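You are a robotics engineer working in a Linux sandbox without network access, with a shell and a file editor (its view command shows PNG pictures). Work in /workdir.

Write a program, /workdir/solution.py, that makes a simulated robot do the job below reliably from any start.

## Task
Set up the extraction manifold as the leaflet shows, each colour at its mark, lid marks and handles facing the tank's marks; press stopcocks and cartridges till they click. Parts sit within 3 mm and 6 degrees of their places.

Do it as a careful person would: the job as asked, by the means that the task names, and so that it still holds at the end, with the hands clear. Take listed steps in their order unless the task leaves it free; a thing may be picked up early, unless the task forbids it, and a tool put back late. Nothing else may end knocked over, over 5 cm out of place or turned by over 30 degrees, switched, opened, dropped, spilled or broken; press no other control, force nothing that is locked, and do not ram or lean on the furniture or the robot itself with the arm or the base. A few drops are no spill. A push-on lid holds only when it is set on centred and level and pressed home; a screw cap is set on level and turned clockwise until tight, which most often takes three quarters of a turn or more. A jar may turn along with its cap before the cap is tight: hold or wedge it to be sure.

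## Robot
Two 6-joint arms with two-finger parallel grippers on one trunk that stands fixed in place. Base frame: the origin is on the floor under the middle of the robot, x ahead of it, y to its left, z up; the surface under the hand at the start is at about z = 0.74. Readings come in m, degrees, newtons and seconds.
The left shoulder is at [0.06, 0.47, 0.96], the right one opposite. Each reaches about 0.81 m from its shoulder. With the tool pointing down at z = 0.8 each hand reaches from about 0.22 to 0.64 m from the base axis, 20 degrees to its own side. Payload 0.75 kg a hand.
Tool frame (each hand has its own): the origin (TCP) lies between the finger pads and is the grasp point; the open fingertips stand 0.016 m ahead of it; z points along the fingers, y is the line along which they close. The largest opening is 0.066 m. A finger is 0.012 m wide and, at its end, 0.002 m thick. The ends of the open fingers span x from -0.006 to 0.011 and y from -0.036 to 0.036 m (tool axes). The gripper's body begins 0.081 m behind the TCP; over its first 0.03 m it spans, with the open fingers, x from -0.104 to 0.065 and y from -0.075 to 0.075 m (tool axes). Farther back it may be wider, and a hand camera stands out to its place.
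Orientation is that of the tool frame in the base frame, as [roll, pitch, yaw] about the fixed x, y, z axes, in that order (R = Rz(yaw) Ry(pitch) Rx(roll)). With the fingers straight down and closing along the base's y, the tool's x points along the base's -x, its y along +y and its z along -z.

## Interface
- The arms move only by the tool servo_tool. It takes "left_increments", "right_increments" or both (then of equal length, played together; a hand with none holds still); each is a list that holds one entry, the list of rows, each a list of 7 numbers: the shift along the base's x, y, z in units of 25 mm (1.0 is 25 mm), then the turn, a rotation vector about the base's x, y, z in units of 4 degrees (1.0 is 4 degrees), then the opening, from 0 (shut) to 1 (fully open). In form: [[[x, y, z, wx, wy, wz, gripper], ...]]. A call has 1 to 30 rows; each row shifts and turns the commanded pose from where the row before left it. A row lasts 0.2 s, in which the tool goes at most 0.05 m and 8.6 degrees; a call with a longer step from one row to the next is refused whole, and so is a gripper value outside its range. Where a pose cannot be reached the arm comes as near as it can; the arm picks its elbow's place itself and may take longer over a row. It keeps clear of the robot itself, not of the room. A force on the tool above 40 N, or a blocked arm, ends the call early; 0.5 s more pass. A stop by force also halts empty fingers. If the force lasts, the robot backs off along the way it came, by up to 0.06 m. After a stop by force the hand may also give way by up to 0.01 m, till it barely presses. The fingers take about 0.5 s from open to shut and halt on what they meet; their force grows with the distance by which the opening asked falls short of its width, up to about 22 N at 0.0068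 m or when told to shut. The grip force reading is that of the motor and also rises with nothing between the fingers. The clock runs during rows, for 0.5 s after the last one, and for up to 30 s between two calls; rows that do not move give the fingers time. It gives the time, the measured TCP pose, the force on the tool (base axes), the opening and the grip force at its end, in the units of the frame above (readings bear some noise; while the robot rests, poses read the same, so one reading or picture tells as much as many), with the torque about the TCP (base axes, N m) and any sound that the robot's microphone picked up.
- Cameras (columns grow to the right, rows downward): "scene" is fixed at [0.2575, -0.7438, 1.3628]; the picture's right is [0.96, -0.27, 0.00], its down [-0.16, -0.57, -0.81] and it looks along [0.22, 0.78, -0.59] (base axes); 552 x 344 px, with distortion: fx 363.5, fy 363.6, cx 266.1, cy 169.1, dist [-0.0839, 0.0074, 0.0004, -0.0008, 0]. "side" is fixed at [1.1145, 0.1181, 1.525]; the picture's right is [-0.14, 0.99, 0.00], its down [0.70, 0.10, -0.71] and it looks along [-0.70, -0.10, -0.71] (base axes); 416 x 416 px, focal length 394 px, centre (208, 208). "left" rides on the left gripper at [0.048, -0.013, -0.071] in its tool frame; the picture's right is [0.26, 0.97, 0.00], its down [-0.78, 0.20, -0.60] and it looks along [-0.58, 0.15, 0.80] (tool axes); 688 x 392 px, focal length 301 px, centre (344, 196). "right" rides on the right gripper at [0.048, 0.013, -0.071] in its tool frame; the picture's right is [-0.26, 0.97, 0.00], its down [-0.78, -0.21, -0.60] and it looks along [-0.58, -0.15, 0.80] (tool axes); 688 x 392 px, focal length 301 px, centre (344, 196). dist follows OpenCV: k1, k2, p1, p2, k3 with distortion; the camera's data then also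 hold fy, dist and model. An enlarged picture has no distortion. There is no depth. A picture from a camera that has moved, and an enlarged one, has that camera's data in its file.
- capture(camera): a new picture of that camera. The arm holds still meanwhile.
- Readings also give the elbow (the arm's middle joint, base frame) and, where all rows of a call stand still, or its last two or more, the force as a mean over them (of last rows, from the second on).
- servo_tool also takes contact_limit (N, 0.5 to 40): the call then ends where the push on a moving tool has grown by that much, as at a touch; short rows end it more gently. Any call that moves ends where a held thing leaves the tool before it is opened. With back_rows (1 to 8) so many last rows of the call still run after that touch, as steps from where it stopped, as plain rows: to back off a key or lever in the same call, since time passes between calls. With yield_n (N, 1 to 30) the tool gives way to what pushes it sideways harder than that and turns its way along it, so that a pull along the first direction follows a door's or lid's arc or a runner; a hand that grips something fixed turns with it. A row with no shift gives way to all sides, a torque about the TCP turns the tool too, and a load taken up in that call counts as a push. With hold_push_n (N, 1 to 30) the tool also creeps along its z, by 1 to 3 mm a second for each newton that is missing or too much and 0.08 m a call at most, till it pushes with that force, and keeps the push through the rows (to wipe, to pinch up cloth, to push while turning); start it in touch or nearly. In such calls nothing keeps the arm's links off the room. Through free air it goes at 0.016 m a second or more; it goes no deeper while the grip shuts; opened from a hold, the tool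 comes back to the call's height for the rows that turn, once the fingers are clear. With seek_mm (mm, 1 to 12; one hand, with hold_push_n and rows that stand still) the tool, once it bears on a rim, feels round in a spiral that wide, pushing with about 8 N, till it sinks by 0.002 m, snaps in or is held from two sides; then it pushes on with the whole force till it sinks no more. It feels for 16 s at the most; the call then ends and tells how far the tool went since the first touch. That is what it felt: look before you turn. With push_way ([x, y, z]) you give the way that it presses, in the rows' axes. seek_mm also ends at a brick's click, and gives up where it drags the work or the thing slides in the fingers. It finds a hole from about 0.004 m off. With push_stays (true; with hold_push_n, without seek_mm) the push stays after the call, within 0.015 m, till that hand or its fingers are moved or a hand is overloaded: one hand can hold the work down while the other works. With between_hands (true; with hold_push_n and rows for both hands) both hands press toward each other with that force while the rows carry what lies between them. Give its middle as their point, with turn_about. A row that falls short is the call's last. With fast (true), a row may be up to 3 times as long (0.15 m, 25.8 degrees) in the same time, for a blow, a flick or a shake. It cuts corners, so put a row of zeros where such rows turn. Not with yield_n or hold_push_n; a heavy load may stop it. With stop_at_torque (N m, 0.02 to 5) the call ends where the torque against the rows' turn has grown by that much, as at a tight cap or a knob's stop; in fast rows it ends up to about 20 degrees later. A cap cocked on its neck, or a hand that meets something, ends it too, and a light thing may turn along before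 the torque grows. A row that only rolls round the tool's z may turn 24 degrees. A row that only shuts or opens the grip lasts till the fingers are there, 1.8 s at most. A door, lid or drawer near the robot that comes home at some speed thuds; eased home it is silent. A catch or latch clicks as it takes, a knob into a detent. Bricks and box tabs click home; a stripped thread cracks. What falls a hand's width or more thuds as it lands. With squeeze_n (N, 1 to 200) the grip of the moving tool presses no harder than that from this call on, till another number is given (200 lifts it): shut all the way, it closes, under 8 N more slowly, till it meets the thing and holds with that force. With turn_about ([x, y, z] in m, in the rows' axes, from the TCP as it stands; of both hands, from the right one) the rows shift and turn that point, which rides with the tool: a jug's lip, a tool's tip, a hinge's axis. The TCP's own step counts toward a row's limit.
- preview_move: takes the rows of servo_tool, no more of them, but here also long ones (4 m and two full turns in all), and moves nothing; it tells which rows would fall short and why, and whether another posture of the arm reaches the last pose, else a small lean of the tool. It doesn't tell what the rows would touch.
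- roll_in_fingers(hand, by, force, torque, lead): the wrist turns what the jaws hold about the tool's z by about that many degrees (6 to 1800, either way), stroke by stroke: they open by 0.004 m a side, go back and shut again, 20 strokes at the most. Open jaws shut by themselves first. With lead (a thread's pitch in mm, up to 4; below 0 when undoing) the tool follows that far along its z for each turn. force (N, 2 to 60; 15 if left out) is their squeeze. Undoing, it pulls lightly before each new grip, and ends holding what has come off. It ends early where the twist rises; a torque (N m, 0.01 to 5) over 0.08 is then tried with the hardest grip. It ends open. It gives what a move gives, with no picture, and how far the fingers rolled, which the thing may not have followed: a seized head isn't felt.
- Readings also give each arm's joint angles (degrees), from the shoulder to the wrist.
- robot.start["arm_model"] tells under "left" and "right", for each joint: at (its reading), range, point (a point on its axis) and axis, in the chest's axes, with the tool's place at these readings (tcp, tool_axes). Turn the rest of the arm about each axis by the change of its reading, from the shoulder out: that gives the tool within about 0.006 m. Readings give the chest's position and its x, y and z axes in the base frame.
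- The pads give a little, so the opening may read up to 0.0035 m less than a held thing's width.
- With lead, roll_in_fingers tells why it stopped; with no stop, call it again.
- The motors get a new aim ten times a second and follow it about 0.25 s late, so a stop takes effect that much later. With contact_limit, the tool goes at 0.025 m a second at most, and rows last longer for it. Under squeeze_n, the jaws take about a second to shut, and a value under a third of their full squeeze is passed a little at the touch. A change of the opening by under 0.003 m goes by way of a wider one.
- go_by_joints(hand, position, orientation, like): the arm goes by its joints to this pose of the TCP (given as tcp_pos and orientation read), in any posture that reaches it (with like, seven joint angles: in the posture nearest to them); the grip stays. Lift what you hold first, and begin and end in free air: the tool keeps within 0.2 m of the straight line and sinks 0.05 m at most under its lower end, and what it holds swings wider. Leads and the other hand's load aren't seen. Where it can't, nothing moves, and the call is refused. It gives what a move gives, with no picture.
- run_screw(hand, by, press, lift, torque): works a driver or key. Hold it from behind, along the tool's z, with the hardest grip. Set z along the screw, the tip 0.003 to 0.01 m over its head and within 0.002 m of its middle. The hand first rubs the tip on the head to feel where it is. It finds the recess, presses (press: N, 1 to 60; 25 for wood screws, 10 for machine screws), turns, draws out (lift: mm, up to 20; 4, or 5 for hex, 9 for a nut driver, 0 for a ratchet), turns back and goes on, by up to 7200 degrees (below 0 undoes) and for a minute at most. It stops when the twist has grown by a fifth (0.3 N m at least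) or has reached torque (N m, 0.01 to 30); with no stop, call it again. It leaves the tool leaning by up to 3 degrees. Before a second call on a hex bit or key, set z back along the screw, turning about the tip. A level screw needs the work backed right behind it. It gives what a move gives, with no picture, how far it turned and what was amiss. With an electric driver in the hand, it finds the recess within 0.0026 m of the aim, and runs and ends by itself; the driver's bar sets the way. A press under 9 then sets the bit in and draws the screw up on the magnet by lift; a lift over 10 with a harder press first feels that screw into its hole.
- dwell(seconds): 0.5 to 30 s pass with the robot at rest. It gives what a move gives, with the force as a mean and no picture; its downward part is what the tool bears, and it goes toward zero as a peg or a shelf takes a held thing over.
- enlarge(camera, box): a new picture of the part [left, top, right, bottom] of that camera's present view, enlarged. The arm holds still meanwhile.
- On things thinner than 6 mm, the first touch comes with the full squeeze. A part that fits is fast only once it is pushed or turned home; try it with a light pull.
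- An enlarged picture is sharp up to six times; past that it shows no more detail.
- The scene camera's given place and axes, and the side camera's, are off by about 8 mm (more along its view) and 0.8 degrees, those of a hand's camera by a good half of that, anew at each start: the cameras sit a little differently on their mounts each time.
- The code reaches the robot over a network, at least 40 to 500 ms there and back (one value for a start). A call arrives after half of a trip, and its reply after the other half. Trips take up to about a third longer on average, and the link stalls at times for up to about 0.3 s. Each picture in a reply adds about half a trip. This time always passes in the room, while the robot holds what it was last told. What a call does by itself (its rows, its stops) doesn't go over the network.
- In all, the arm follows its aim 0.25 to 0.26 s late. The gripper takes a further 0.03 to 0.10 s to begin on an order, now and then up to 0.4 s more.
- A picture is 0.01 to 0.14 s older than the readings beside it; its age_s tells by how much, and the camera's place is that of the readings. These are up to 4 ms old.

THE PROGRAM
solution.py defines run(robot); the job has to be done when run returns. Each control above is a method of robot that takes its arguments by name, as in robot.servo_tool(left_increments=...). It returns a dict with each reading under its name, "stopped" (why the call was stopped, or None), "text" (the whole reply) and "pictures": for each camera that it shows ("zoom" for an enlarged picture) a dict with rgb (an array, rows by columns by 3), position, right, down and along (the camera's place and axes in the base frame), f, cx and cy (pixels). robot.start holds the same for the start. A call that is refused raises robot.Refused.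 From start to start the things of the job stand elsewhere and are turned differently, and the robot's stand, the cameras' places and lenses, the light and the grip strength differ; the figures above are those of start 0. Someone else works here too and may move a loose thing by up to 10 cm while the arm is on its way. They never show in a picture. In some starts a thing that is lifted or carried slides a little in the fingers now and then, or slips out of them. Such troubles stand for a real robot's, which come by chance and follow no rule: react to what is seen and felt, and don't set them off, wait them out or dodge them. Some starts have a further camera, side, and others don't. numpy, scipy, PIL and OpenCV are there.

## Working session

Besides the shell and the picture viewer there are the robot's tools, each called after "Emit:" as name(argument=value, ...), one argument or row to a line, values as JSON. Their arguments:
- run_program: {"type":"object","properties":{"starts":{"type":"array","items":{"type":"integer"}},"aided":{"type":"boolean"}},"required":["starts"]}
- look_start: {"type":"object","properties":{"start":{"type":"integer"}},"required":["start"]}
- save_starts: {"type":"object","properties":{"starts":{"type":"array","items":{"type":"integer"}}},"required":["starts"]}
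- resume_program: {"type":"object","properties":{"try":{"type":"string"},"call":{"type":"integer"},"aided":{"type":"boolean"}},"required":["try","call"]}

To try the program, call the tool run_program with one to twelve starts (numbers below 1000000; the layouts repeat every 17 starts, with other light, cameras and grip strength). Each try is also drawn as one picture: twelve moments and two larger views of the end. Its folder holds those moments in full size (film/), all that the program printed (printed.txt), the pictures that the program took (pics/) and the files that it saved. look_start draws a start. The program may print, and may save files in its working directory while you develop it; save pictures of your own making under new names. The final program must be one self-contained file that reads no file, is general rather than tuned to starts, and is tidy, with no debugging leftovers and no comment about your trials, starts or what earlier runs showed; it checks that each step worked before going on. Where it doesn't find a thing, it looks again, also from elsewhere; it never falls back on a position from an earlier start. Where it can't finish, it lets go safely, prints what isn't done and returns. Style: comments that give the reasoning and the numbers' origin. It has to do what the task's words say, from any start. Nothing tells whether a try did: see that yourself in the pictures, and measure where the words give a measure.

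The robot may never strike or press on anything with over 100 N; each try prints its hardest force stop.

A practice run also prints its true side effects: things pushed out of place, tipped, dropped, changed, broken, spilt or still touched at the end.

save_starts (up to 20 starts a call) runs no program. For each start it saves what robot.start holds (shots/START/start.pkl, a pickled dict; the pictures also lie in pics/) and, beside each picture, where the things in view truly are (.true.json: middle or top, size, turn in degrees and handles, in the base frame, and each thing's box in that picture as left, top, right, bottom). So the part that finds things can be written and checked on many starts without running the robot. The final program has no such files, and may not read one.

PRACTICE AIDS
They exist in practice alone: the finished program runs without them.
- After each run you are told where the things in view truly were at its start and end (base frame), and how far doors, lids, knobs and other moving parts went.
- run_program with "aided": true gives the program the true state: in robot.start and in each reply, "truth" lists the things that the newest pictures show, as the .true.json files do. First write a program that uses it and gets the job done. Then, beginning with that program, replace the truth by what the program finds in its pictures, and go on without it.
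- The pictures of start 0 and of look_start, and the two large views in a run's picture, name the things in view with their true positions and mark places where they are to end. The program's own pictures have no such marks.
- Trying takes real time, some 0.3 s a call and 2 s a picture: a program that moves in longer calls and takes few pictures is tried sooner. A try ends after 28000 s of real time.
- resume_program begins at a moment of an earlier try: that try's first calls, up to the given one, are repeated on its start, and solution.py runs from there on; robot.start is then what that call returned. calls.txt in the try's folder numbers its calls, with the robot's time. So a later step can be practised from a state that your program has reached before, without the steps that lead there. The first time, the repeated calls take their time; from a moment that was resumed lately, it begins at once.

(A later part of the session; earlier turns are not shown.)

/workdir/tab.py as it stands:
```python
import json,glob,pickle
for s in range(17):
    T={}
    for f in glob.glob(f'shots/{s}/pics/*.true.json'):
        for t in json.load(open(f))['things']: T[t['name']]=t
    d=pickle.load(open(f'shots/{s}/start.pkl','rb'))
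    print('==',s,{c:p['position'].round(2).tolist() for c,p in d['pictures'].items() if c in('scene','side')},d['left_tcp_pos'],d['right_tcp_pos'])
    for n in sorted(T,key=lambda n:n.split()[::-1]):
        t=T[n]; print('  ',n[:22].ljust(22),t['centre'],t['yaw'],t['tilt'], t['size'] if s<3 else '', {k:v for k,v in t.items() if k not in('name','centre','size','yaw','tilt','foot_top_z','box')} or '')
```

```bash
cd /workdir && cat dev/models0.py dev/v0.py; python3 tab.py
```

```text
P0=dict(fing=dict(w=5.3,t=1.3,xa=-22,xb=14,yi=4,yo=20.5,xc=14,gap=0),
 lid=dict(z0=22.8,z1=32.8,top=40.8,pr=5.75,pitch=40,my=-21,mw=21,mh=10,lx=108.5,ly=20,lr=3.75,L=236,W=60),
 tank=dict(L=256,W=110,H=8,sy=-42.7,sw=17,sl=170,pitch=40,mw=22,mh=12.7,bx=0),
 rack=dict(L=222,W=46,z1=3,z2=18,z3=50,t=3,px=94,pr=6,hr=8.5,pitch=40,H=90),
 tube=dict(r=8.1,b0=60,b1=76),
 cock=dict(tr=2,z1=6,z2=20,H=29,r1=6,r2=5.5,hz=12.5,hr=3.5,y0=10,y1=14,bl=16,bt=5),
 cart=dict(tr=2,z1=6,z2=11,cr=4,r=7.75,b0=48,b1=64,fz=71,H=73,fr=10),
 b2=dict(L=220,W=170,H=8,cy=50,cr=12,ch=35,py=-35,pr=6,ph=18,pitch=52,ly=-77,lw=14,ll=90),
 b1=dict(L=260,W=250,H=8,cy=-75,cr=12,ch=29,pitch=52,ly=-117,lw=14,ll=90,r=8.1,b0=60,b1=76))
def mk(kind,**p):
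    g=type('P',(),{**P0[kind],**p}); S=[]; c=p.get('c',RED)
    if kind=='lid':
        S=[box(WHITE,span(g.L),span(g.W),(g.z0,g.z1))]
        for k in range(4):
            x=(k-1.5)*g.pitch; S+=[Round(DARK,(g.z1,g.top),g.pr,at=(x,0)),box(k,span(g.mw,x),span(g.mh,g.my),(g.z1,g.z1+.1))]
        S+=[Round(DARK,(4,g.z0),g.lr,at=(a*g.lx,b*g.ly),rims=()) for a in(-1,1) for b in(-1,1)]
    if kind=='tank':
        S=[box(DARK,span(g.L,g.bx),span(g.W),(0,g.H)),box(WHITE,span(g.sl),span(g.sw,g.sy),(g.H,g.H+.1))]+[box(k,span(g.mw,(k-1.5)*g.pitch),span(g.mh,g.sy),(g.H+.1,g.H+.2)) for k in range(4)]
    if kind=='rack':
        S=[box(WHITE,span(g.L),span(g.W),(z-g.t,z)) for z in (g.z1,g.z2,g.z3)]+[Round(WHITE,(g.z3,g.H),g.pr,at=(a*g.px,0)) for a in(-1,1)]+[Round(PLAIN,(g.z3,g.z3+.1),g.hr,at=((k-1.5)*g.pitch,0),rims=(1,)) for k in range(4)]
    if kind=='tube': S=[Round(c,(g.b0,g.b1),g.r)]
    if kind=='cock':
        S=[Round(WHITE,(.6,g.z1),g.tr,rims=()),Round(WHITE,(0,.6),g.tr-.6,g.tr,rims=(0,)),Round(WHITE,(g.z1,g.z2),g.r1),Round(WHITE,(g.z2,g.H),g.r2),Round(c,(4.5,g.y0),g.hr,frame=shift(z=g.hz*MM)@turn(0,90*DEG),rims=()),box(c,span(g.bl),(-g.y1,-g.y0),span(g.bt,g.hz))]
    if kind=='cart':
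        S=[Round(WHITE,(.6,g.z1),g.tr,rims=()),Round(WHITE,(0,.6),g.tr-.6,g.tr,rims=(0,)),Round(WHITE,(g.z1,g.z2),g.cr,g.r,rims=(0,)),Round(WHITE,(g.z2,g.b0),g.r,rims=(0,)),Round(c,(g.b0,g.b1),g.r+.1),Round(WHITE,(g.b1,g.fz),g.r,rims=()),Round(WHITE,(g.fz,g.H),g.fr)]
    if kind in('b1','b2'):
        S=[box(GREY,span(g.L),span(g.W),(g.H-.3,g.H)),box(WHITE,span(g.ll),span(g.lw,g.ly),(g.H,g.H+.1))]
        for k in range(4):
            x=(k-1.5)*g.pitch; S.append(Round(SLATE,(g.H,g.ch),g.cr,at=(x,g.cy)))
            if kind=='b2': S.append(Round(SLATE,(g.H,g.ph),g.pr,at=(x,g.py)))
            else: S.append(Round((YELLOW,BLUE,RED,GREEN)[k],(8+g.b0,8+g.b1),g.r,at=(x,g.cy)))
    if kind=='fing':
        for s in(-1,1):
            o=p['open']/2+g.gap
            S.append(Block(DARK,[(g.xa,s*(o+g.yi),-45),(-g.w,s*o,0),(g.xa,s*(o+g.yo),-45),(-g.w,s*(o+g.t),0),(g.xb,s*(o+g.yi),-45),(g.w,s*o,0),(g.xb,s*(o+g.yo),-45),(g.w,s*(o+g.t),0)]))
    return Shape(S)
import sys; sys.path.insert(0,'/workdir/dev')
import util0, base0, json, glob, pickle, time
for f in ('src/a_geometry.py','src/b_shapes.py','src/d_vision.py','dev/models0.py'): exec(compile(open('/workdir/'+f).read(),f,'exec'))
np.set_printoptions(precision=2,suppress=True,linewidth=170)
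def campose(p):
    T=np.eye(4); U,_,V=np.linalg.svd(np.c_[p['right'],p['down'],p['along']]); T[:3,:3]=U@V; T[:3,3]=p['position']; return T
def truth(s):
    T={}
    for f in glob.glob(f'/workdir/shots/{s}/pics/*.true.json'):
        for t in json.load(open(f))['things']: T[t['name']]=t
    return T
def draw(view,items,sc=1.0):
    im=cv2.resize(np.clip(view.image,0,255).astype(np.uint8)[:,:,::-1].copy(),None,fx=sc,fy=sc,interpolation=cv2.INTER_AREA if sc<1 else cv2.INTER_CUBIC)
    for shape,pose in items:
        for u in Outline(view,shape,pose).pixels: cv2.circle(im,tuple((((u+.5)*sc-.5)*8).astype(int)),10,(255,0,255),-1,cv2.LINE_AA,3)
    return im
def grid(ims,cols,f='/tmp/a.png'):
    h=max(i.shape[0] for i in ims); w=max(i.shape[1] for i in ims); W=np.zeros((h*-(-len(ims)//cols),w*cols,3),np.uint8)
    for k,i in enumerate(ims): W[k//cols*h:k//cols*h+i.shape[0],k%cols*w:k%cols*w+i.shape[1]]=i
    cv2.imwrite(f,W)
def shapefit(kind,obs,names,fixed={},rounds=4):
    "obs: list of [view,pose,extra]; optimise named params and all poses"
    p={n:P0[kind][n] for n in names}
    for it in range(rounds):
        rows=[];rhs=[];N=len(names)
        for i,o in enumerate(obs):
            v,T,ex=o; S=mk(kind,**p,**ex); ol=Outline(v,S,T)
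            if len(ol.points)<6: continue
            ppm=v.focal/np.median(ol.depth)
            win=max(2.5,[2.5,1.5,1,.6,.5,.4,.4,.4][it]*MM*ppm*(1 if kind in('cock','cart') else 2))
            off,st=ol.nearest_edges(win); J=np.zeros((len(off),N+6*len(obs))); J[:,N+6*i:N+6*i+6]=ol.rates(T[:3,3])*[MM,MM,MM,DEG,DEG,DEG]
            eye=carry(inverse(T),v.pose[:3,3]); base=S.lines(eye)[0]
            for k,n in enumerate(names):
                for e in (1e-3,-1e-3):
                    L=mk(kind,**{**p,n:p[n]+e},**ex).lines(eye)[0]
                    if len(L)==len(base): J[:,k]=np.sum((v.project(carry(T,L[ol.index]))[0]-ol.pixels)*ol.normals,1)/e; break
            w=np.sqrt(st)/(win/3); rows.append(J*w[:,None]); rhs.append(off*w)
        A=np.vstack(rows);b=np.concatenate(rhs); x=np.zeros(A.shape[1])
        for k in range(5):
            w=1/(1+((b-A@x)/(2 if k==0 else .7))**2); H=(A.T*w)@A+np.eye(len(x))*.02; x=np.linalg.solve(H,(A.T*w)@b)
        for k,n in enumerate(names): p[n]+=x[k]
        for i,o in enumerate(obs): o[1]=nudged(o[1],x[N+6*i:N+6*i+6]*[MM,MM,MM,DEG,DEG,DEG])
    sd=np.sqrt(np.diag(np.linalg.inv(H)))
    print(kind,' '.join(f'{n}={p[n]:.2f}({sd[k]:.2f})' for k,n in enumerate(names))); P0[kind].update(p)
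def flat(t,dx=0): return shift(t['centre'][0],t['centre'][1],t['foot_top_z'][0])@turn(2,t['yaw']*DEG)@shift(dx)
== 0 {'scene': [0.26, -0.74, 1.36], 'side': [1.11, 0.12, 1.52]} [0.3712, 0.1909, 0.979] [0.3345, -0.1119, 1.0205]
   manifold tube board    [0.525, 0.3, 0.756] -90.0 0 [0.26, 0.25, 0.032] 
   blue extraction cartri [0.62, -0.134, 0.749] -179.0 88 [0.02, 0.02, 0.073] 
   green extraction cartr [0.684, -0.257, 0.749] -88.0 88 [0.02, 0.02, 0.073] 
   red extraction cartrid [0.529, -0.051, 0.749] -178.0 88 [0.02, 0.02, 0.073] 
   yellow extraction cart [0.485, -0.075, 0.749] -47.0 88 [0.02, 0.02, 0.073] 
   manifold lid           [0.607, 0.3, 0.768] -90.0 0 [0.236, 0.06, 0.041] 
   white tube rack        [0.509, 0.307, 0.793] -89.0 0 [0.222, 0.046, 0.09] 
   blue stopcock          [0.43, -0.364, 0.75] 57.0 124 [0.016, 0.02, 0.029] 
   green stopcock         [0.692, -0.292, 0.75] 136.0 124 [0.016, 0.02, 0.029] 
   red stopcock           [0.699, -0.186, 0.75] 176.0 124 [0.016, 0.02, 0.029] 
   yellow stopcock        [0.381, -0.149, 0.75] -25.0 124 [0.016, 0.02, 0.029] 
   glass manifold tank    [0.476, 0.067, 0.795] 8.0 0 [0.288, 0.11, 0.11] 
   blue collection tube   [0.45, 0.326, 0.789] -90.0 0 [0.016, 0.016, 0.082] 
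   green collection tube  [0.45, 0.222, 0.789] -90.0 0 [0.016, 0.016, 0.082] 
   red collection tube    [0.45, 0.274, 0.789] -90.0 0 [0.016, 0.016, 0.082] 
   yellow collection tube [0.45, 0.378, 0.789] -90.0 0 [0.016, 0.016, 0.082] 
== 1 {'scene': [0.26, -0.79, 1.42], 'side': [0.9, -0.33, 1.63]} [0.4015, 0.2127, 0.9985] [0.3445, -0.0723, 1.0123]
   manifold tube board    [0.425, 0.3, 0.756] -90.0 0 [0.26, 0.25, 0.032] 
   blue extraction cartri [0.339, 0.013, 0.749] -162.0 88 [0.02, 0.02, 0.073] 
   green extraction cartr [0.319, -0.084, 0.749] 146.0 88 [0.02, 0.02, 0.073] 
   red extraction cartrid [0.55, -0.309, 0.749] 164.0 88 [0.02, 0.02, 0.073] 
   yellow extraction cart [0.496, -0.404, 0.756] -162.0 90 [0.02, 0.02, 0.073] 
   manifold lid           [0.507, 0.3, 0.768] -90.0 0 [0.236, 0.06, 0.041] 
   white tube rack        [0.425, 0.3, 0.793] -90.0 0 [0.222, 0.046, 0.09] 
   blue stopcock          [0.259, -0.334, 0.75] -126.0 124 [0.016, 0.02, 0.029] 
   green stopcock         [0.454, -0.275, 0.757] 96.0 41 [0.016, 0.02, 0.029] 
   red stopcock           [0.298, -0.365, 0.75] -105.0 124 [0.016, 0.02, 0.029] 
   yellow stopcock        [0.612, -0.103, 0.75] 145.0 124 [0.016, 0.02, 0.029] 
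   glass manifold tank    [0.475, -0.016, 0.795] -77.0 0 [0.288, 0.11, 0.11] 
   blue collection tube   [0.35, 0.326, 0.789] -90.0 0 [0.016, 0.016, 0.082] 
   green collection tube  [0.35, 0.222, 0.789] -90.0 0 [0.016, 0.016, 0.082] 
   red collection tube    [0.35, 0.274, 0.789] -90.0 0 [0.016, 0.016, 0.082] 
   yellow collection tube [0.35, 0.378, 0.789] -90.0 0 [0.016, 0.016, 0.082] 
== 2 {'scene': [0.18, -0.68, 1.97], 'side': [0.82, -0.34, 1.69]} [0.3262, 0.1374, 1.0367] [0.3704, -0.1913, 1.0274]
   manifold cartridge boa [0.476, -0.352, 0.759] -92.0 0 [0.22, 0.17, 0.038] 
   blue extraction cartri [0.326, -0.299, 0.749] 45.0 88 [0.02, 0.02, 0.073] 
   green extraction cartr [0.582, -0.361, 0.752] -92.0 80 [0.02, 0.02, 0.073] 
   red extraction cartrid [0.607, -0.314, 0.749] -1.0 88 [0.02, 0.02, 0.073] 
   yellow extraction cart [0.49, -0.267, 0.757] 126.0 88 [0.02, 0.02, 0.073] 
   manifold lid           [0.557, 0.25, 0.768] -90.0 0 [0.236, 0.06, 0.041] 
   white tube rack        [0.326, 0.319, 0.79] -86.0 10 [0.222, 0.046, 0.09] 
   blue stopcock          [0.603, -0.041, 0.75] -159.0 124 [0.016, 0.02, 0.029] 
   green stopcock         [0.295, -0.36, 0.75] -62.0 124 [0.016, 0.02, 0.029] 
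   red stopcock           [0.297, -0.219, 0.75] -119.0 124 [0.016, 0.02, 0.029] 
   yellow stopcock        [0.419, -0.061, 0.75] 61.0 124 [0.016, 0.02, 0.029] 
   glass manifold tank    [0.51, -0.06, 0.795] -94.0 0 [0.288, 0.11, 0.11] 
   blue collection tube   [0.4, 0.276, 0.789] -90.0 0 [0.016, 0.016, 0.082] 
   green collection tube  [0.4, 0.172, 0.789] -90.0 0 [0.016, 0.016, 0.082] 
   red collection tube    [0.4, 0.224, 0.789] -90.0 0 [0.016, 0.016, 0.082] 
   yellow collection tube [0.4, 0.328, 0.789] -90.0 0 [0.016, 0.016, 0.082] 
== 3 {'scene': [0.99, 0.34, 1.59], 'side': [-0.04, -1.02, 2.23]} [0.3895, 0.1495, 0.9772] [0.318, -0.1549, 1.0266]
   manifold tube board    [0.525, 0.25, 0.756] -90.0 0  
   blue extraction cartri [0.426, -0.438, 0.749] -169.0 88  
   green extraction cartr [0.606, -0.249, 0.756] 27.0 90  
   red extraction cartrid [0.69, -0.156, 0.749] -166.0 88  
   yellow extraction cart [0.407, -0.305, 0.749] -133.0 88  
   manifold lid           [0.607, 0.25, 0.768] -90.0 0  
   white tube rack        [0.449, 0.02, 0.789] -79.0 2  
   blue stopcock          [0.628, -0.388, 0.747] 138.0 90  
   green stopcock         [0.639, -0.453, 0.75] -90.0 124  
   red stopcock           [0.52, -0.48, 0.75] -11.0 124  
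   yellow stopcock        [0.568, -0.507, 0.75] -51.0 124  
   glass manifold tank    [0.57, -0.05, 0.795] -90.0 0  
   blue collection tube   [0.45, 0.276, 0.789] -90.0 0  
   green collection tube  [0.45, 0.172, 0.789] -90.0 0  
   red collection tube    [0.45, 0.224, 0.789] -90.0 0  
   yellow collection tube [0.45, 0.328, 0.789] -90.0 0  
== 4 {'scene': [-0.13, -0.73, 1.81], 'side': [0.56, 0.6, 1.65]} [0.3432, 0.2387, 1.0056] [0.3466, -0.0586, 1.0151]
   manifold tube board    [0.475, 0.35, 0.756] -90.0 0  
   blue extraction cartri [0.37, -0.202, 0.752] 135.0 80  
   green extraction cartr [0.465, -0.387, 0.753] -179.0 79  
   red extraction cartrid [0.537, -0.389, 0.749] -104.0 88  
   yellow extraction cart [0.426, -0.099, 0.749] 29.0 88  
   manifold lid           [0.557, 0.35, 0.768] -90.0 0  
   white tube rack        [0.337, 0.35, 0.791] 92.0 17  
   blue stopcock          [0.566, -0.206, 0.75] -84.0 90  
   green stopcock         [0.391, -0.389, 0.75] 119.0 124  
   red stopcock           [0.499, -0.038, 0.75] -33.0 124  
   yellow stopcock        [0.637, -0.114, 0.75] 15.0 124  
   glass manifold tank    [0.439, 0.084, 0.795] 6.0 0  
   blue collection tube   [0.4, 0.376, 0.789] -90.0 0  
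   green collection tube  [0.4, 0.272, 0.789] -90.0 0  
   red collection tube    [0.4, 0.324, 0.789] -90.0 0  
   yellow collection tube [0.4, 0.428, 0.789] -90.0 0  
== 5 {'scene': [0.25, -0.51, 1.66], 'side': [-0.27, 0.8, 2.24]} [0.3688, 0.1972, 1.014] [0.3819, -0.1666, 0.978]
   manifold cartridge boa [0.521, -0.258, 0.759] -90.0 0  
   blue extraction cartri [0.455, -0.104, 0.749] -64.0 88  
   green extraction cartr [0.631, -0.329, 0.752] -118.0 81  
   red extraction cartrid [0.644, -0.291, 0.749] 96.0 88  
   yellow extraction cart [0.628, -0.144, 0.749] 43.0 88  
   manifold lid           [0.607, 0.35, 0.768] -90.0 0  
   white tube rack        [0.525, 0.35, 0.793] -90.0 0  
   blue stopcock          [0.363, -0.328, 0.75] -39.0 124  
   green stopcock         [0.408, -0.043, 0.75] -161.0 124  
   red stopcock           [0.623, -0.385, 0.75] -129.0 124  
   yellow stopcock        [0.62, -0.223, 0.751] -59.0 103  
   glass manifold tank    [0.586, 0.041, 0.795] -97.0 0  
   blue collection tube   [0.45, 0.376, 0.789] -90.0 0  
   green collection tube  [0.45, 0.272, 0.789] -90.0 0  
   red collection tube    [0.45, 0.324, 0.789] -90.0 0  
   yellow collection tube [0.45, 0.428, 0.789] -90.0 0  
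== 6 {'scene': [1.03, -0.38, 1.52], 'side': [-0.24, -1.23, 1.99]} [0.3277, 0.1325, 1.0332] [0.2638, -0.1193, 1.0878]
   manifold tube board    [0.425, 0.3, 0.756] -90.0 0  
   blue extraction cartri [0.484, -0.458, 0.749] -20.0 88  
   green extraction cartr [0.596, -0.145, 0.749] -4.0 88  
   red extraction cartrid [0.529, -0.335, 0.749] -13.0 88  
   yellow extraction cart [0.357, -0.154, 0.749] 21.0 88  
   manifold lid           [0.507, 0.3, 0.768] -90.0 0  
   white tube rack        [0.425, 0.3, 0.793] -90.0 0  
   blue stopcock          [0.546, -0.203, 0.75] 110.0 124  
   green stopcock         [0.53, -0.094, 0.75] -158.0 124  
   red stopcock           [0.303, -0.198, 0.75] 0.0 124  
   yellow stopcock        [0.296, -0.401, 0.75] -113.0 124  
   glass manifold tank    [0.436, 0.009, 0.795] -13.0 0  
   blue collection tube   [0.35, 0.326, 0.789] -90.0 0  
   green collection tube  [0.35, 0.222, 0.789] -90.0 0  
   red collection tube    [0.35, 0.274, 0.789] -90.0 0  
   yellow collection tube [0.35, 0.378, 0.789] -90.0 0  
== 7 {'scene': [-0.27, -0.96, 2.15], 'side': [0.84, -0.73, 1.91]} [0.3394, 0.0983, 1.0416] [0.3506, -0.2265, 1.0021]
   manifold cartridge boa [0.492, -0.4, 0.759] -87.0 0  
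   blue extraction cartri [0.37, -0.293, 0.749] -6.0 88  
   green extraction cartr [0.342, -0.45, 0.749] -61.0 88  
   red extraction cartrid [0.641, -0.366, 0.749] -155.0 88  
   yellow extraction cart [0.308, -0.238, 0.749] 126.0 88  
   manifold lid           [0.557, 0.25, 0.768] -90.0 0  
   white tube rack        [0.445, 0.311, 0.793] -91.0 0  
   blue stopcock          [0.517, -0.033, 0.75] 47.0 124  
   green stopcock         [0.534, -0.257, 0.75] -8.0 124  
   red stopcock           [0.342, -0.322, 0.75] 109.0 124  
   yellow stopcock        [0.47, -0.22, 0.75] -105.0 124  
   glass manifold tank    [0.411, -0.06, 0.795] -88.0 0  
   blue collection tube   [0.4, 0.276, 0.789] -90.0 0  
   green collection tube  [0.4, 0.172, 0.789] -90.0 0  
   red collection tube    [0.4, 0.224, 0.789] -90.0 0  
   yellow collection tube [0.4, 0.328, 0.789] -90.0 0  
== 8 {'scene': [0.64, -0.59, 1.68], 'side': [-0.51, 0.87, 1.94]} [0.3448, 0.0765, 1.0018] [0.3086, -0.1732, 1.0549]
   manifold tube board    [0.475, 0.25, 0.756] -90.0 0  
   blue extraction cartri [0.327, -0.238, 0.749] 6.0 88  
   green extraction cartr [0.621, -0.32, 0.749] 105.0 88  
   red extraction cartrid [0.492, -0.408, 0.757] 16.0 88  
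   yellow extraction cart [0.59, -0.28, 0.749] -155.0 88  
   manifold lid           [0.557, 0.25, 0.768] -90.0 0  
   white tube rack        [0.475, 0.25, 0.793] -90.0 0  
   blue stopcock          [0.377, -0.439, 0.75] 146.0 124  
   green stopcock         [0.491, -0.512, 0.75] -25.0 124  
   red stopcock           [0.458, -0.493, 0.75] 104.0 124  
   yellow stopcock        [0.405, -0.386, 0.757] 144.0 41  
   glass manifold tank    [0.429, -0.098, 0.795] -21.0 0  
   blue collection tube   [0.4, 0.276, 0.789] -90.0 0  
   green collection tube  [0.4, 0.172, 0.789] -90.0 0  
   red collection tube    [0.4, 0.224, 0.789] -90.0 0  
   yellow collection tube [0.4, 0.328, 0.789] -90.0 0  
== 9 {'scene': [0.2, -0.73, 1.47], 'side': [1.02, -0.48, 1.47]} [0.3673, 0.1994, 1.0018] [0.2788, -0.0758, 1.0635]
   manifold tube board    [0.475, 0.35, 0.756] -90.0 0  
   blue extraction cartri [0.358, -0.128, 0.749] 41.0 88  
   green extraction cartr [0.34, -0.278, 0.749] -133.0 88  
   red extraction cartrid [0.307, -0.146, 0.749] 101.0 88  
   yellow extraction cart [0.409, -0.423, 0.749] -122.0 88  
   manifold lid           [0.557, 0.35, 0.768] -90.0 0  
   white tube rack        [0.381, 0.076, 0.785] 69.0 0  
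   blue stopcock          [0.361, -0.326, 0.75] 139.0 124  
   green stopcock         [0.58, -0.21, 0.75] 180.0 124  
   red stopcock           [0.523, -0.138, 0.749] -70.0 90  
   yellow stopcock        [0.482, -0.188, 0.757] -29.0 41  
   glass manifold tank    [0.528, 0.039, 0.795] -84.0 0  
   blue collection tube   [0.4, 0.376, 0.789] -90.0 0  
   green collection tube  [0.4, 0.272, 0.789] -90.0 0  
   red collection tube    [0.4, 0.324, 0.789] -90.0 0  
   yellow collection tube [0.4, 0.428, 0.789] -90.0 0  
== 10 {'scene': [-0.58, -0.79, 2.17], 'side': [0.89, -0.63, 1.4]} [0.3206, 0.1507, 1.0317] [0.2669, -0.1115, 1.0611]
   manifold tube board    [0.375, 0.35, 0.756] -90.0 0  
   blue extraction cartri [0.495, 0.091, 0.749] 9.0 88  
   green extraction cartr [0.358, -0.406, 0.749] 84.0 88  
   red extraction cartrid [0.303, -0.424, 0.749] -123.0 88  
   yellow extraction cart [0.529, -0.399, 0.749] 18.0 88  
   manifold lid           [0.457, 0.35, 0.768] -90.0 0  
   white tube rack        [0.375, 0.35, 0.793] -90.0 0  
   blue stopcock          [0.283, -0.123, 0.747] 88.0 90  
   green stopcock         [0.371, -0.36, 0.757] 32.0 41  
   red stopcock           [0.52, -0.276, 0.75] 3.0 124  
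   yellow stopcock        [0.307, -0.194, 0.757] 112.0 41  
   glass manifold tank    [0.361, 0.04, 0.795] -68.0 0  
   blue collection tube   [0.3, 0.376, 0.789] -90.0 0  
   green collection tube  [0.3, 0.272, 0.789] -90.0 0  
   red collection tube    [0.3, 0.324, 0.789] -90.0 0  
   yellow collection tube [0.3, 0.428, 0.789] -90.0 0  
== 11 {'scene': [0.29, -0.46, 1.71], 'side': [1.02, -0.4, 1.53]} [0.3022, 0.185, 1.0841] [0.34, -0.0896, 0.9769]
   manifold cartridge boa [0.525, -0.21, 0.759] -90.0 0  
   blue extraction cartri [0.644, -0.089, 0.749] -120.0 88  
   green extraction cartr [0.581, -0.348, 0.749] -66.0 88  
   red extraction cartrid [0.53, -0.272, 0.757] 150.0 88  
   yellow extraction cart [0.396, -0.094, 0.749] -144.0 88  
   manifold lid           [0.607, 0.4, 0.768] -90.0 0  
   white tube rack        [0.525, 0.4, 0.793] -90.0 0  
   blue stopcock          [0.703, -0.26, 0.75] 91.0 124  
   green stopcock         [0.474, 0.144, 0.75] 11.0 124  
   red stopcock           [0.651, -0.206, 0.75] 115.0 124  
   yellow stopcock        [0.433, -0.362, 0.75] 52.0 124  
   glass manifold tank    [0.612, 0.096, 0.795] -84.0 0  
   blue collection tube   [0.45, 0.426, 0.789] -90.0 0  
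   green collection tube  [0.45, 0.322, 0.789] -90.0 0  
   red collection tube    [0.45, 0.374, 0.789] -90.0 0  
   yellow collection tube [0.45, 0.478, 0.789] -90.0 0  
== 12 {'scene': [-0.4, 0.96, 2.16], 'side': [0.93, -0.29, 1.62]} [0.427, 0.316, 1.0018] [0.3511, 0.0087, 0.9797]
   manifold tube board    [0.425, 0.35, 0.756] -90.0 0  
   blue extraction cartri [0.321, -0.378, 0.749] 7.0 88  
   green extraction cartr [0.34, -0.035, 0.749] 77.0 88  
   red extraction cartrid [0.559, -0.351, 0.749] 23.0 88  
   yellow extraction cart [0.383, -0.404, 0.749] 55.0 88  
   manifold lid           [0.507, 0.35, 0.768] -90.0 0  
   white tube rack        [0.416, 0.383, 0.793] 97.0 0  
   blue stopcock          [0.321, -0.209, 0.747] 10.0 90  
   green stopcock         [0.427, -0.254, 0.757] 31.0 41  
   red stopcock           [0.322, -0.309, 0.747] 122.0 90  
   yellow stopcock        [0.281, 0.064, 0.75] -174.0 124  
   glass manifold tank    [0.465, 0.041, 0.795] 107.0 0  
   blue collection tube   [0.35, 0.376, 0.789] -90.0 0  
   green collection tube  [0.35, 0.272, 0.789] -90.0 0  
   red collection tube    [0.35, 0.324, 0.789] -90.0 0  
   yellow collection tube [0.35, 0.428, 0.789] -90.0 0  
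== 13 {'scene': [0.1, -0.5, 1.66], 'side': [0.91, 0.4, 1.66]} [0.4016, 0.2686, 1.0353] [0.3336, -0.1155, 0.979]
   manifold tube board    [0.475, 0.35, 0.756] -90.0 0  
   blue extraction cartri [0.597, -0.324, 0.749] 94.0 88  
   green extraction cartr [0.501, -0.107, 0.749] 25.0 88  
   red extraction cartrid [0.361, -0.236, 0.751] -92.0 92  
   yellow extraction cart [0.51, -0.384, 0.749] 84.0 88  
   manifold lid           [0.557, 0.35, 0.768] -90.0 0  
   white tube rack        [0.49, 0.398, 0.793] -90.0 0  
   blue stopcock          [0.638, -0.136, 0.75] 71.0 124  
   green stopcock         [0.469, -0.257, 0.757] -32.0 41  
   red stopcock           [0.402, -0.267, 0.757] 113.0 41  
   yellow stopcock        [0.493, -0.412, 0.75] -172.0 124  
   glass manifold tank    [0.43, 0.049, 0.795] 167.0 0  
   blue collection tube   [0.4, 0.376, 0.789] -90.0 0  
   green collection tube  [0.4, 0.272, 0.789] -90.0 0  
   red collection tube    [0.4, 0.324, 0.789] -90.0 0  
   yellow collection tube [0.4, 0.428, 0.789] -90.0 0  
== 14 {'scene': [0.73, 0.63, 1.49], 'side': [-0.85, -1.2, 2.24]} [0.3335, 0.1173, 1.0025] [0.3314, -0.1204, 1.015]
   manifold tube board    [0.475, 0.3, 0.756] -90.0 0  
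   blue extraction cartri [0.59, -0.343, 0.749] 178.0 88  
   green extraction cartr [0.431, -0.458, 0.749] 79.0 88  
   red extraction cartrid [0.367, -0.15, 0.749] 135.0 88  
   yellow extraction cart [0.335, -0.239, 0.749] -1.0 88  
   manifold lid           [0.336, 0.034, 0.76] 94.0 0  
   white tube rack        [0.475, 0.3, 0.793] -90.0 0  
   blue stopcock          [0.388, 0.009, 0.75] -129.0 124  
   green stopcock         [0.577, -0.409, 0.75] -65.0 124  
   red stopcock           [0.402, -0.25, 0.757] -3.0 41  
   yellow stopcock        [0.453, -0.071, 0.75] 76.0 124  
   glass manifold tank    [0.555, -0.031, 0.795] -86.0 0  
   blue collection tube   [0.4, 0.326, 0.789] -90.0 0  
   green collection tube  [0.4, 0.222, 0.789] -90.0 0  
   red collection tube    [0.4, 0.274, 0.789] -90.0 0  
   yellow collection tube [0.4, 0.378, 0.789] -90.0 0  
== 15 {'scene': [0.93, -0.24, 1.68], 'side': [0.22, -0.6, 1.69]} [0.3418, 0.0869, 1.001] [0.369, -0.1944, 1.0079]
   manifold tube board    [0.475, 0.25, 0.756] -90.0 0  
   blue extraction cartri [0.467, -0.494, 0.752] 136.0 80  
   green extraction cartr [0.376, -0.291, 0.749] -168.0 88  
   red extraction cartrid [0.455, -0.079, 0.749] 88.0 88  
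   yellow extraction cart [0.54, -0.457, 0.756] -161.0 87  
   manifold lid           [0.557, 0.25, 0.768] -90.0 0  
   white tube rack        [0.467, 0.262, 0.793] 87.0 0  
   blue stopcock          [0.39, -0.111, 0.75] -7.0 124  
   green stopcock         [0.665, -0.357, 0.75] 69.0 124  
   red stopcock           [0.571, -0.405, 0.757] 58.0 41  
   yellow stopcock        [0.337, -0.226, 0.75] 171.0 124  
   glass manifold tank    [0.573, -0.065, 0.795] 88.0 0  
   blue collection tube   [0.4, 0.276, 0.789] -90.0 0  
   green collection tube  [0.4, 0.172, 0.789] -90.0 0  
   red collection tube    [0.4, 0.224, 0.789] -90.0 0  
   yellow collection tube [0.4, 0.328, 0.789] -90.0 0  
== 16 {'scene': [-0.22, -0.97, 2.21], 'side': [0.97, 0.1, 1.65]} [0.2695, 0.1057, 1.0681] [0.3725, -0.1876, 0.9797]
   manifold cartridge boa [0.425, -0.31, 0.759] -90.0 0  
   blue extraction cartri [0.341, -0.453, 0.749] 8.0 88  
   green extraction cartr [0.31, -0.368, 0.749] -151.0 88  
   red extraction cartrid [0.513, 0.06, 0.749] -104.0 88  
   yellow extraction cart [0.517, -0.077, 0.749] -123.0 88  
   manifold lid           [0.507, 0.3, 0.768] -90.0 0  
   white tube rack        [0.425, 0.3, 0.793] -90.0 0  
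   blue stopcock          [0.481, -0.471, 0.75] 125.0 124  
   green stopcock         [0.502, -0.18, 0.75] -94.0 124  
   red stopcock           [0.47, -0.425, 0.75] -180.0 87  
   yellow stopcock        [0.539, -0.38, 0.75] -78.0 124  
   glass manifold tank    [0.343, -0.01, 0.795] -101.0 0  
   blue collection tube   [0.35, 0.326, 0.789] -90.0 0  
   green collection tube  [0.35, 0.222, 0.789] -90.0 0  
   red collection tube    [0.35, 0.274, 0.789] -90.0 0  
   yellow collection tube [0.35, 0.378, 0.789] -90.0 0  
```

View /workdir/start0/pics/000_scene.png

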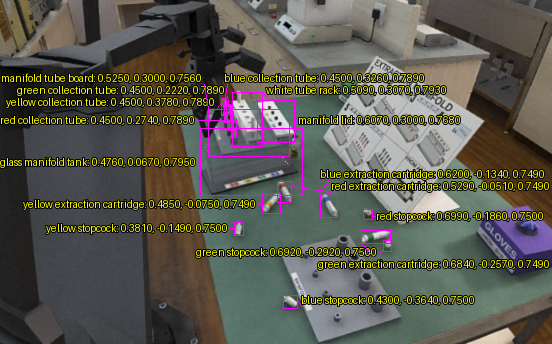

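```bash
cd /workdir && ls runs/006_start0 runs/006_start0/pics runs/006_start0/film | head -120; cat dev/e3.py dev/g4.py dev/g6.py; cat mont.py
```

```text
runs/006_start0:
calls.txt
film
film.png
log.pkl
pics
printed.txt
solution.py

runs/006_start0/film:
00_0s.png
01_14s.png
02_28s.png
03_40s.png
04_57s.png
05_69s.png
06_76s.png
07_88s.png
08_104s.png
09_117s.png
10_134s.png
11_147s.png

runs/006_start0/pics:
000_left.json
000_left.png
000_right.json
000_right.png
000_scene.json
000_scene.png
000_side.json
000_side.png
008_zoom.json
008_zoom.png
010_zoom.json
010_zoom.png
011_zoom.json
011_zoom.png
015_zoom.json
015_zoom.png
017_zoom.json
017_zoom.png
018_zoom.json
018_zoom.png
025_right.json
025_right.png
026_zoom.json
026_zoom.png
027_zoom.json
027_zoom.png
028_zoom.json
028_zoom.png
029_zoom.json
029_zoom.png
030_zoom.json
030_zoom.png
038_right.json
038_right.png
039_zoom.json
039_zoom.png
040_zoom.json
040_zoom.png
049_right.json
049_right.png
051_zoom.json
051_zoom.png
052_zoom.json
052_zoom.png
060_right.json
060_right.png
061_zoom.json
061_zoom.png
069_left.json
069_left.png
070_zoom.json
070_zoom.png
071_zoom.json
071_zoom.png
072_zoom.json
072_zoom.png
080_left.json
080_left.png
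081_zoom.json
081_zoom.png
082_zoom.json
082_zoom.png
def run(robot):
    b=B(robot); T={t['name']:np.array(t['centre']) for t in robot.start['truth']}
    try:
        def view(h,az,tilt,p,zs,roll=0):
            p=np.array(p); up=np.array([0,0,max(0,.95-p[2])])
            b.jmove(h,ik(h,pose(tool(az,tilt,roll),p+up))); b.shift(h,-up,hold=2); P=b.pic(h)
            for X,r in zs:
                try: b.zoom(h,T[X] if isinstance(X,str) else X,r,P)
                except Exception as e: print(e)
            b.shift(h,up)
        if abs(T['manifold lid'][0]-.607)<.01:
            b.jmove('left',ik('left',pose(tool(-10,0),[.35,.5,1.05])))
            side=robot.start['pictures']['side']; p=np.array([.45,-.05,.96]); v=side['position']-p; v/=np.linalg.norm(v)
            z=np.cross([0,0,1],v); z/=np.linalg.norm(z)
            for R in (np.c_[np.cross(-v,z),-v,z],np.c_[-v,np.cross(z,-v),z]):
                b.jmove('right',ik('right',pose(R,p)),hold=2)
                for g in (1,.2):
                    b.shift('right',[0,0,0],g=g,hold=3)
                    b.zoom('side',p-z*.04,.075)
                b.zoom('side',p-z*.09,.15)
            b.g['right']=1
            view('right',60,65,[.33,-.21,.81],[('glass manifold tank',.2),((.37,.05,.8),.1),((.6,.08,.8),.1),('yellow stopcock',.03),('yellow extraction cartridge',.06)])
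            view('right',50,15,[.42,-.1,.93],[('yellow stopcock',.04),('yellow extraction cartridge',.07),('red extraction cartridge',.07)])
            view('right',20,55,[.33,-.42,.83],[('blue stopcock',.035),((.53,-.33,.76),.16)])
            view('right',20,0,[.52,-.33,1.0],[('blue stopcock',.05),((.53,-.33,.76),.2)])
            view('left',-45,65,[.33,.55,.81],[('white tube rack',.15),('yellow collection tube',.09),('manifold lid',.15)])
            view('left',-20,0,[.52,.3,1.0],[('white tube rack',.15),('manifold lid',.15)])
        else:
            view('right',70,68,[.24,-.27,.81],[('manifold lid',.1),('manifold lid',.15),('glass manifold tank',.2),('white tube rack',.15)])
            view('right',40,20,[.47,-.1,1.0],[('glass manifold tank',.2)],roll=45)
            view('right',40,20,[.35,-.29,.86],[('red stopcock',.04)])
            view('right',30,55,[.31,-.31,.82],[('red stopcock',.04)])
            view('left',-65,68,[.23,.25,.81],[('manifold lid',.1),('manifold lid',.15)])
            view('left',-90,0,[.33,.04,.98],[('manifold lid',.15)],roll=-90)
    finally: b.save()
from v0 import *
def hand(o):
    S=[]
    for s in(-1,1):
        S.append(Block(DARK,[(-32,s*(o+4),-70),(-6,s*(o-2),1),(-32,s*(o+30),-70),(-6,s*(o+2),1),(23,s*(o+4),-70),(6,s*(o-2),1),(23,s*(o+30),-70),(6,s*(o+2),1)])); S.append(box(DARK,(0,31),sorted((s*(o+3),s*(o+26))),(-80,-56)))
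    return Shape(S)
OUT={}
for run in ('005_start14','005_start9','005_start1','005_start6','006_start14','006_start0'):
    s=int(run.split('start')[1]); T=truth(s); T['x']={0:dict(centre=[.527,-.335],yaw=-88),14:dict(centre=[.475,-.31],yaw=-90),1:dict(centre=[.427,-.315],yaw=-95),6:dict(centre=[.425,-.31],yaw=-90),9:dict(centre=[.475,-.26],yaw=-90)}[s]; T['x']['foot_top_z']=[.74]
    G={}; d=pickle.load(open(f'/workdir/shots/{s}/start.pkl','rb'))
    for h in('left','right'):
        p=d['pictures'][h]; v=View(p,inverse(base0.rd(d,h))@campose(p)); S=mk('fing',open=64)
        P,m=slide(v,S,shift(z=.012),.012,.0007,False); G[h]=inverse(v.pose)@refine([v],S,P,belief(5,5,.05,.05),3*MM).pose
    log=pickle.load(open(f'/workdir/runs/{run}/log.pkl','rb'))
    for e in util0.pics(run):
        h=e['cam']
        if h not in G or e['box'] is not None: continue
        C=campose(e['p']); v=View(e['p'],C,screens=[(hand(e['state'][h+'_gripper_width']*500),C@G[h])]); fits={}
        for kind,name in dict(lid='manifold lid',tank='glass manifold tank',rack='white tube rack',b1='manifold tube board',b2='x').items():
            if s==9 and kind=='tank': continue
            S=mk(kind); P=flat(T[name],-.016 if kind=='tank' else 0)
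            if not v.within(v.project(carry(P,S.middle))[0],-80): continue
            Q,m=slide(v,S,P,.04,.002,level=False); f=refine([v],S,Q,belief(15,15,3,3),4*MM); f=refine([v],S,f.pose,belief(15,15,3,3),3*MM)
            if f.merit>.6 and f.count>90: fits[kind]=(f.pose,f.information,f.support,P)
        prev=[l for l in log if l['n']<e['n'] and l['kind']=='pic' and l['cam']==h]
        OUT.setdefault((s,h),[]).append(dict(C=C,st=e['state'],fits=fits,cmd=e['cmd'][h],prev=base0.rq(prev[-1]['state'],h) if prev else None))
pickle.dump(OUT,open('/tmp/cal.pkl','wb'))
from v0 import *
from base0 import Rz,Ry,L1,L2,L3,BEND,SH
OUT=pickle.load(open('/tmp/cal.pkl','rb')); U=np.array([MM,MM,MM,DEG,DEG,DEG])
def chain(h,q):
    A=Rz(q[0]); F=A@Ry(q[1]+q[2]); W=F@Rz(q[3]); R=W@Ry(q[4])@Rz(q[5]); S=SH[h]; E=S+L1*(A@Ry(q[1]+BEND))[:,2]; P=E+L2*F[:,2]
    return np.array([UP,A[:,1],A[:,1],F[:,2],W[:,1],R[:,2]]),np.array([S,S,E,P,P,P]),R
def torque(h,q):
    ax,pt,R=chain(h,q); S,E,P=pt[0],pt[2],pt[3]
    M=[(1,.79,S+.7*(E-S)),(2,.73,E+.63*(P-E)),(5,.96,P+R@[-.015,0,.09])]
    return np.array([sum(ax[j]@np.cross(c-pt[j],-9.81*m*UP) for k,m,c in M if k>=j) for j in range(6)])
def run(s,h,terms,show=False):
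    L=[o for o in OUT[s,h] if o['fits']]; names=sorted({k for o in L for k in o['fits']})
    for o in L:
        o['q']=base0.rq(o['st'],h); o['T']=base0.rd(o['st'],h); o['tau']=torque(h,o['q']); o['dir']=np.sign(o['q']-o['prev']) if o['prev'] is not None else np.zeros(6); o['iF']=inverse(base0.fk(h,o['q']))
        o['W']={k:np.linalg.cholesky(np.linalg.inv(np.linalg.inv(I)*4+np.diag((U*[.1,.1,.1,.03,.03,.03])**2))).T for k,(F,I,_,P) in o['fits'].items()}
        def res(x):
            Dl=nudged(o['T'],x*U)@inverse(o['T'])
            return np.concatenate([o['W'][k]@step_between(Dl@F,P) for k,(F,I,_,P) in o['fits'].items()])
    sig=dict(off=[2]*6,mount=[4,4,4,.5,.5,.5],comp=[0,.2,.3,2,2,3],back=[0,0,0,1,1,1],dir=[.5]*6,base=[3,3,3,.5,.5,.5],scale=[1]*6)
    n=len(terms)
    def res(x,detail=False):
        p={t:x[6*i:6*i+6]*sig[t] for i,t in enumerate(terms)}; z=np.zeros(6); out=[x[:6*n]]; ob=x[6*n:6*n+4*len(names)].reshape(-1,4); out.append(ob.ravel()); own=x[6*n+4*len(names):].reshape(-1,6); out.append(own.ravel())
        for o,w in zip(L,own):
            dq=p['off']+p.get('comp',z)*o['tau']+p.get('back',z)*np.tanh(o['tau']/.03)+p.get('dir',z)*o['dir']+p.get('scale',z)*(o['q']-[0,.3,1.5,0,1,0])+w*[.1,.1,.1,.2,.2,.2]
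            Dl=base0.fk(h,o['q']+dq*DEG)@nudged(np.eye(4),p['mount']*U)@o['iF']
            if 'base' in p: Dl=nudged(shift(*SH[h]),p['base']*U)@shift(*-SH[h])@Dl
            for k,(F,I,_,P) in o['fits'].items():
                b=ob[names.index(k)]; out.append(o['W'][k]@step_between(Dl@F,nudged(P,np.r_[b[:3]*.5*MM,0,0,b[3]*.3*DEG])))
        return (p,own) if detail else np.concatenate(out)
    x=np.zeros(6*n+4*len(names)+6*len(L))
    for it in range(3):
        r=res(x); J=np.array([(res(x+d*1e-3)-r)/1e-3 for d in np.eye(len(x))]).T; dx=0*x; w=np.ones(len(r))
        for k in range(6):
            dx=-np.linalg.solve((J.T*w)@J,(J.T*w)@r); w=1/np.sqrt(1+(r+J@dx)**2/4); w[:len(x)]=1
        x=x+dx
    r=res(x); p,own=res(x,True); cost=np.sum(8*(np.sqrt(1+r*r/4)-1))+np.linalg.slogdet((J.T*w)@J)[1]
    if show: print(s,h,len(L),' '.join(f'{k}{v.round(2)}' for k,v in p.items() if k!='mount'),'own',(own*[.1,.1,.1,.2,.2,.2]).std(0))
    return round(cost)
K=[(s,h) for s in(1,6,14) for h in('left','right')]
if __name__=='__main__':
    for t in ([],['comp'],['back'],['dir'],['base'],['scale'],['comp','back'],['comp','back','dir'],['comp','back','dir','scale'],['comp','back','dir','base']): print(t,[run(*k,['off','mount']+t) for k in K])
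    for k in K: run(*k,['off','mount','comp','back','dir'],True)
import sys
from PIL import Image, ImageDraw
# usage: mont.py cols scale files...
cols=int(sys.argv[1]); sc=float(sys.argv[2]); fs=sys.argv[3:]
ims=[Image.open(f).convert('RGB') for f in fs]
ims=[i.resize((int(i.width*sc),int(i.height*sc)),Image.LANCZOS) for i in ims]
w=max(i.width for i in ims);h=max(i.height for i in ims)
W=Image.new('RGB',(w*cols,h*((len(ims)+cols-1)//cols)))
for k,i in enumerate(ims):
    ImageDraw.Draw(i).text((2,2),fs[k].split('/')[-1][:-4],fill=(255,0,255))
    W.paste(i,((k%cols)*w,(k//cols)*h))
W.save('/tmp/a.png')
```

```bash
cd /workdir && rm -f /tmp/a.png; P=runs/006_start0/pics; python3 mont.py 3 0.8 $P/008_zoom.png $P/011_zoom.png $P/018_zoom.png $P/025_right.png $P/026_zoom.png $P/029_zoom.png $P/038_right.png $P/039_zoom.png $P/060_right.png $P/069_left.png $P/070_zoom.png $P/080_left.png
```

```text
(no output)
```

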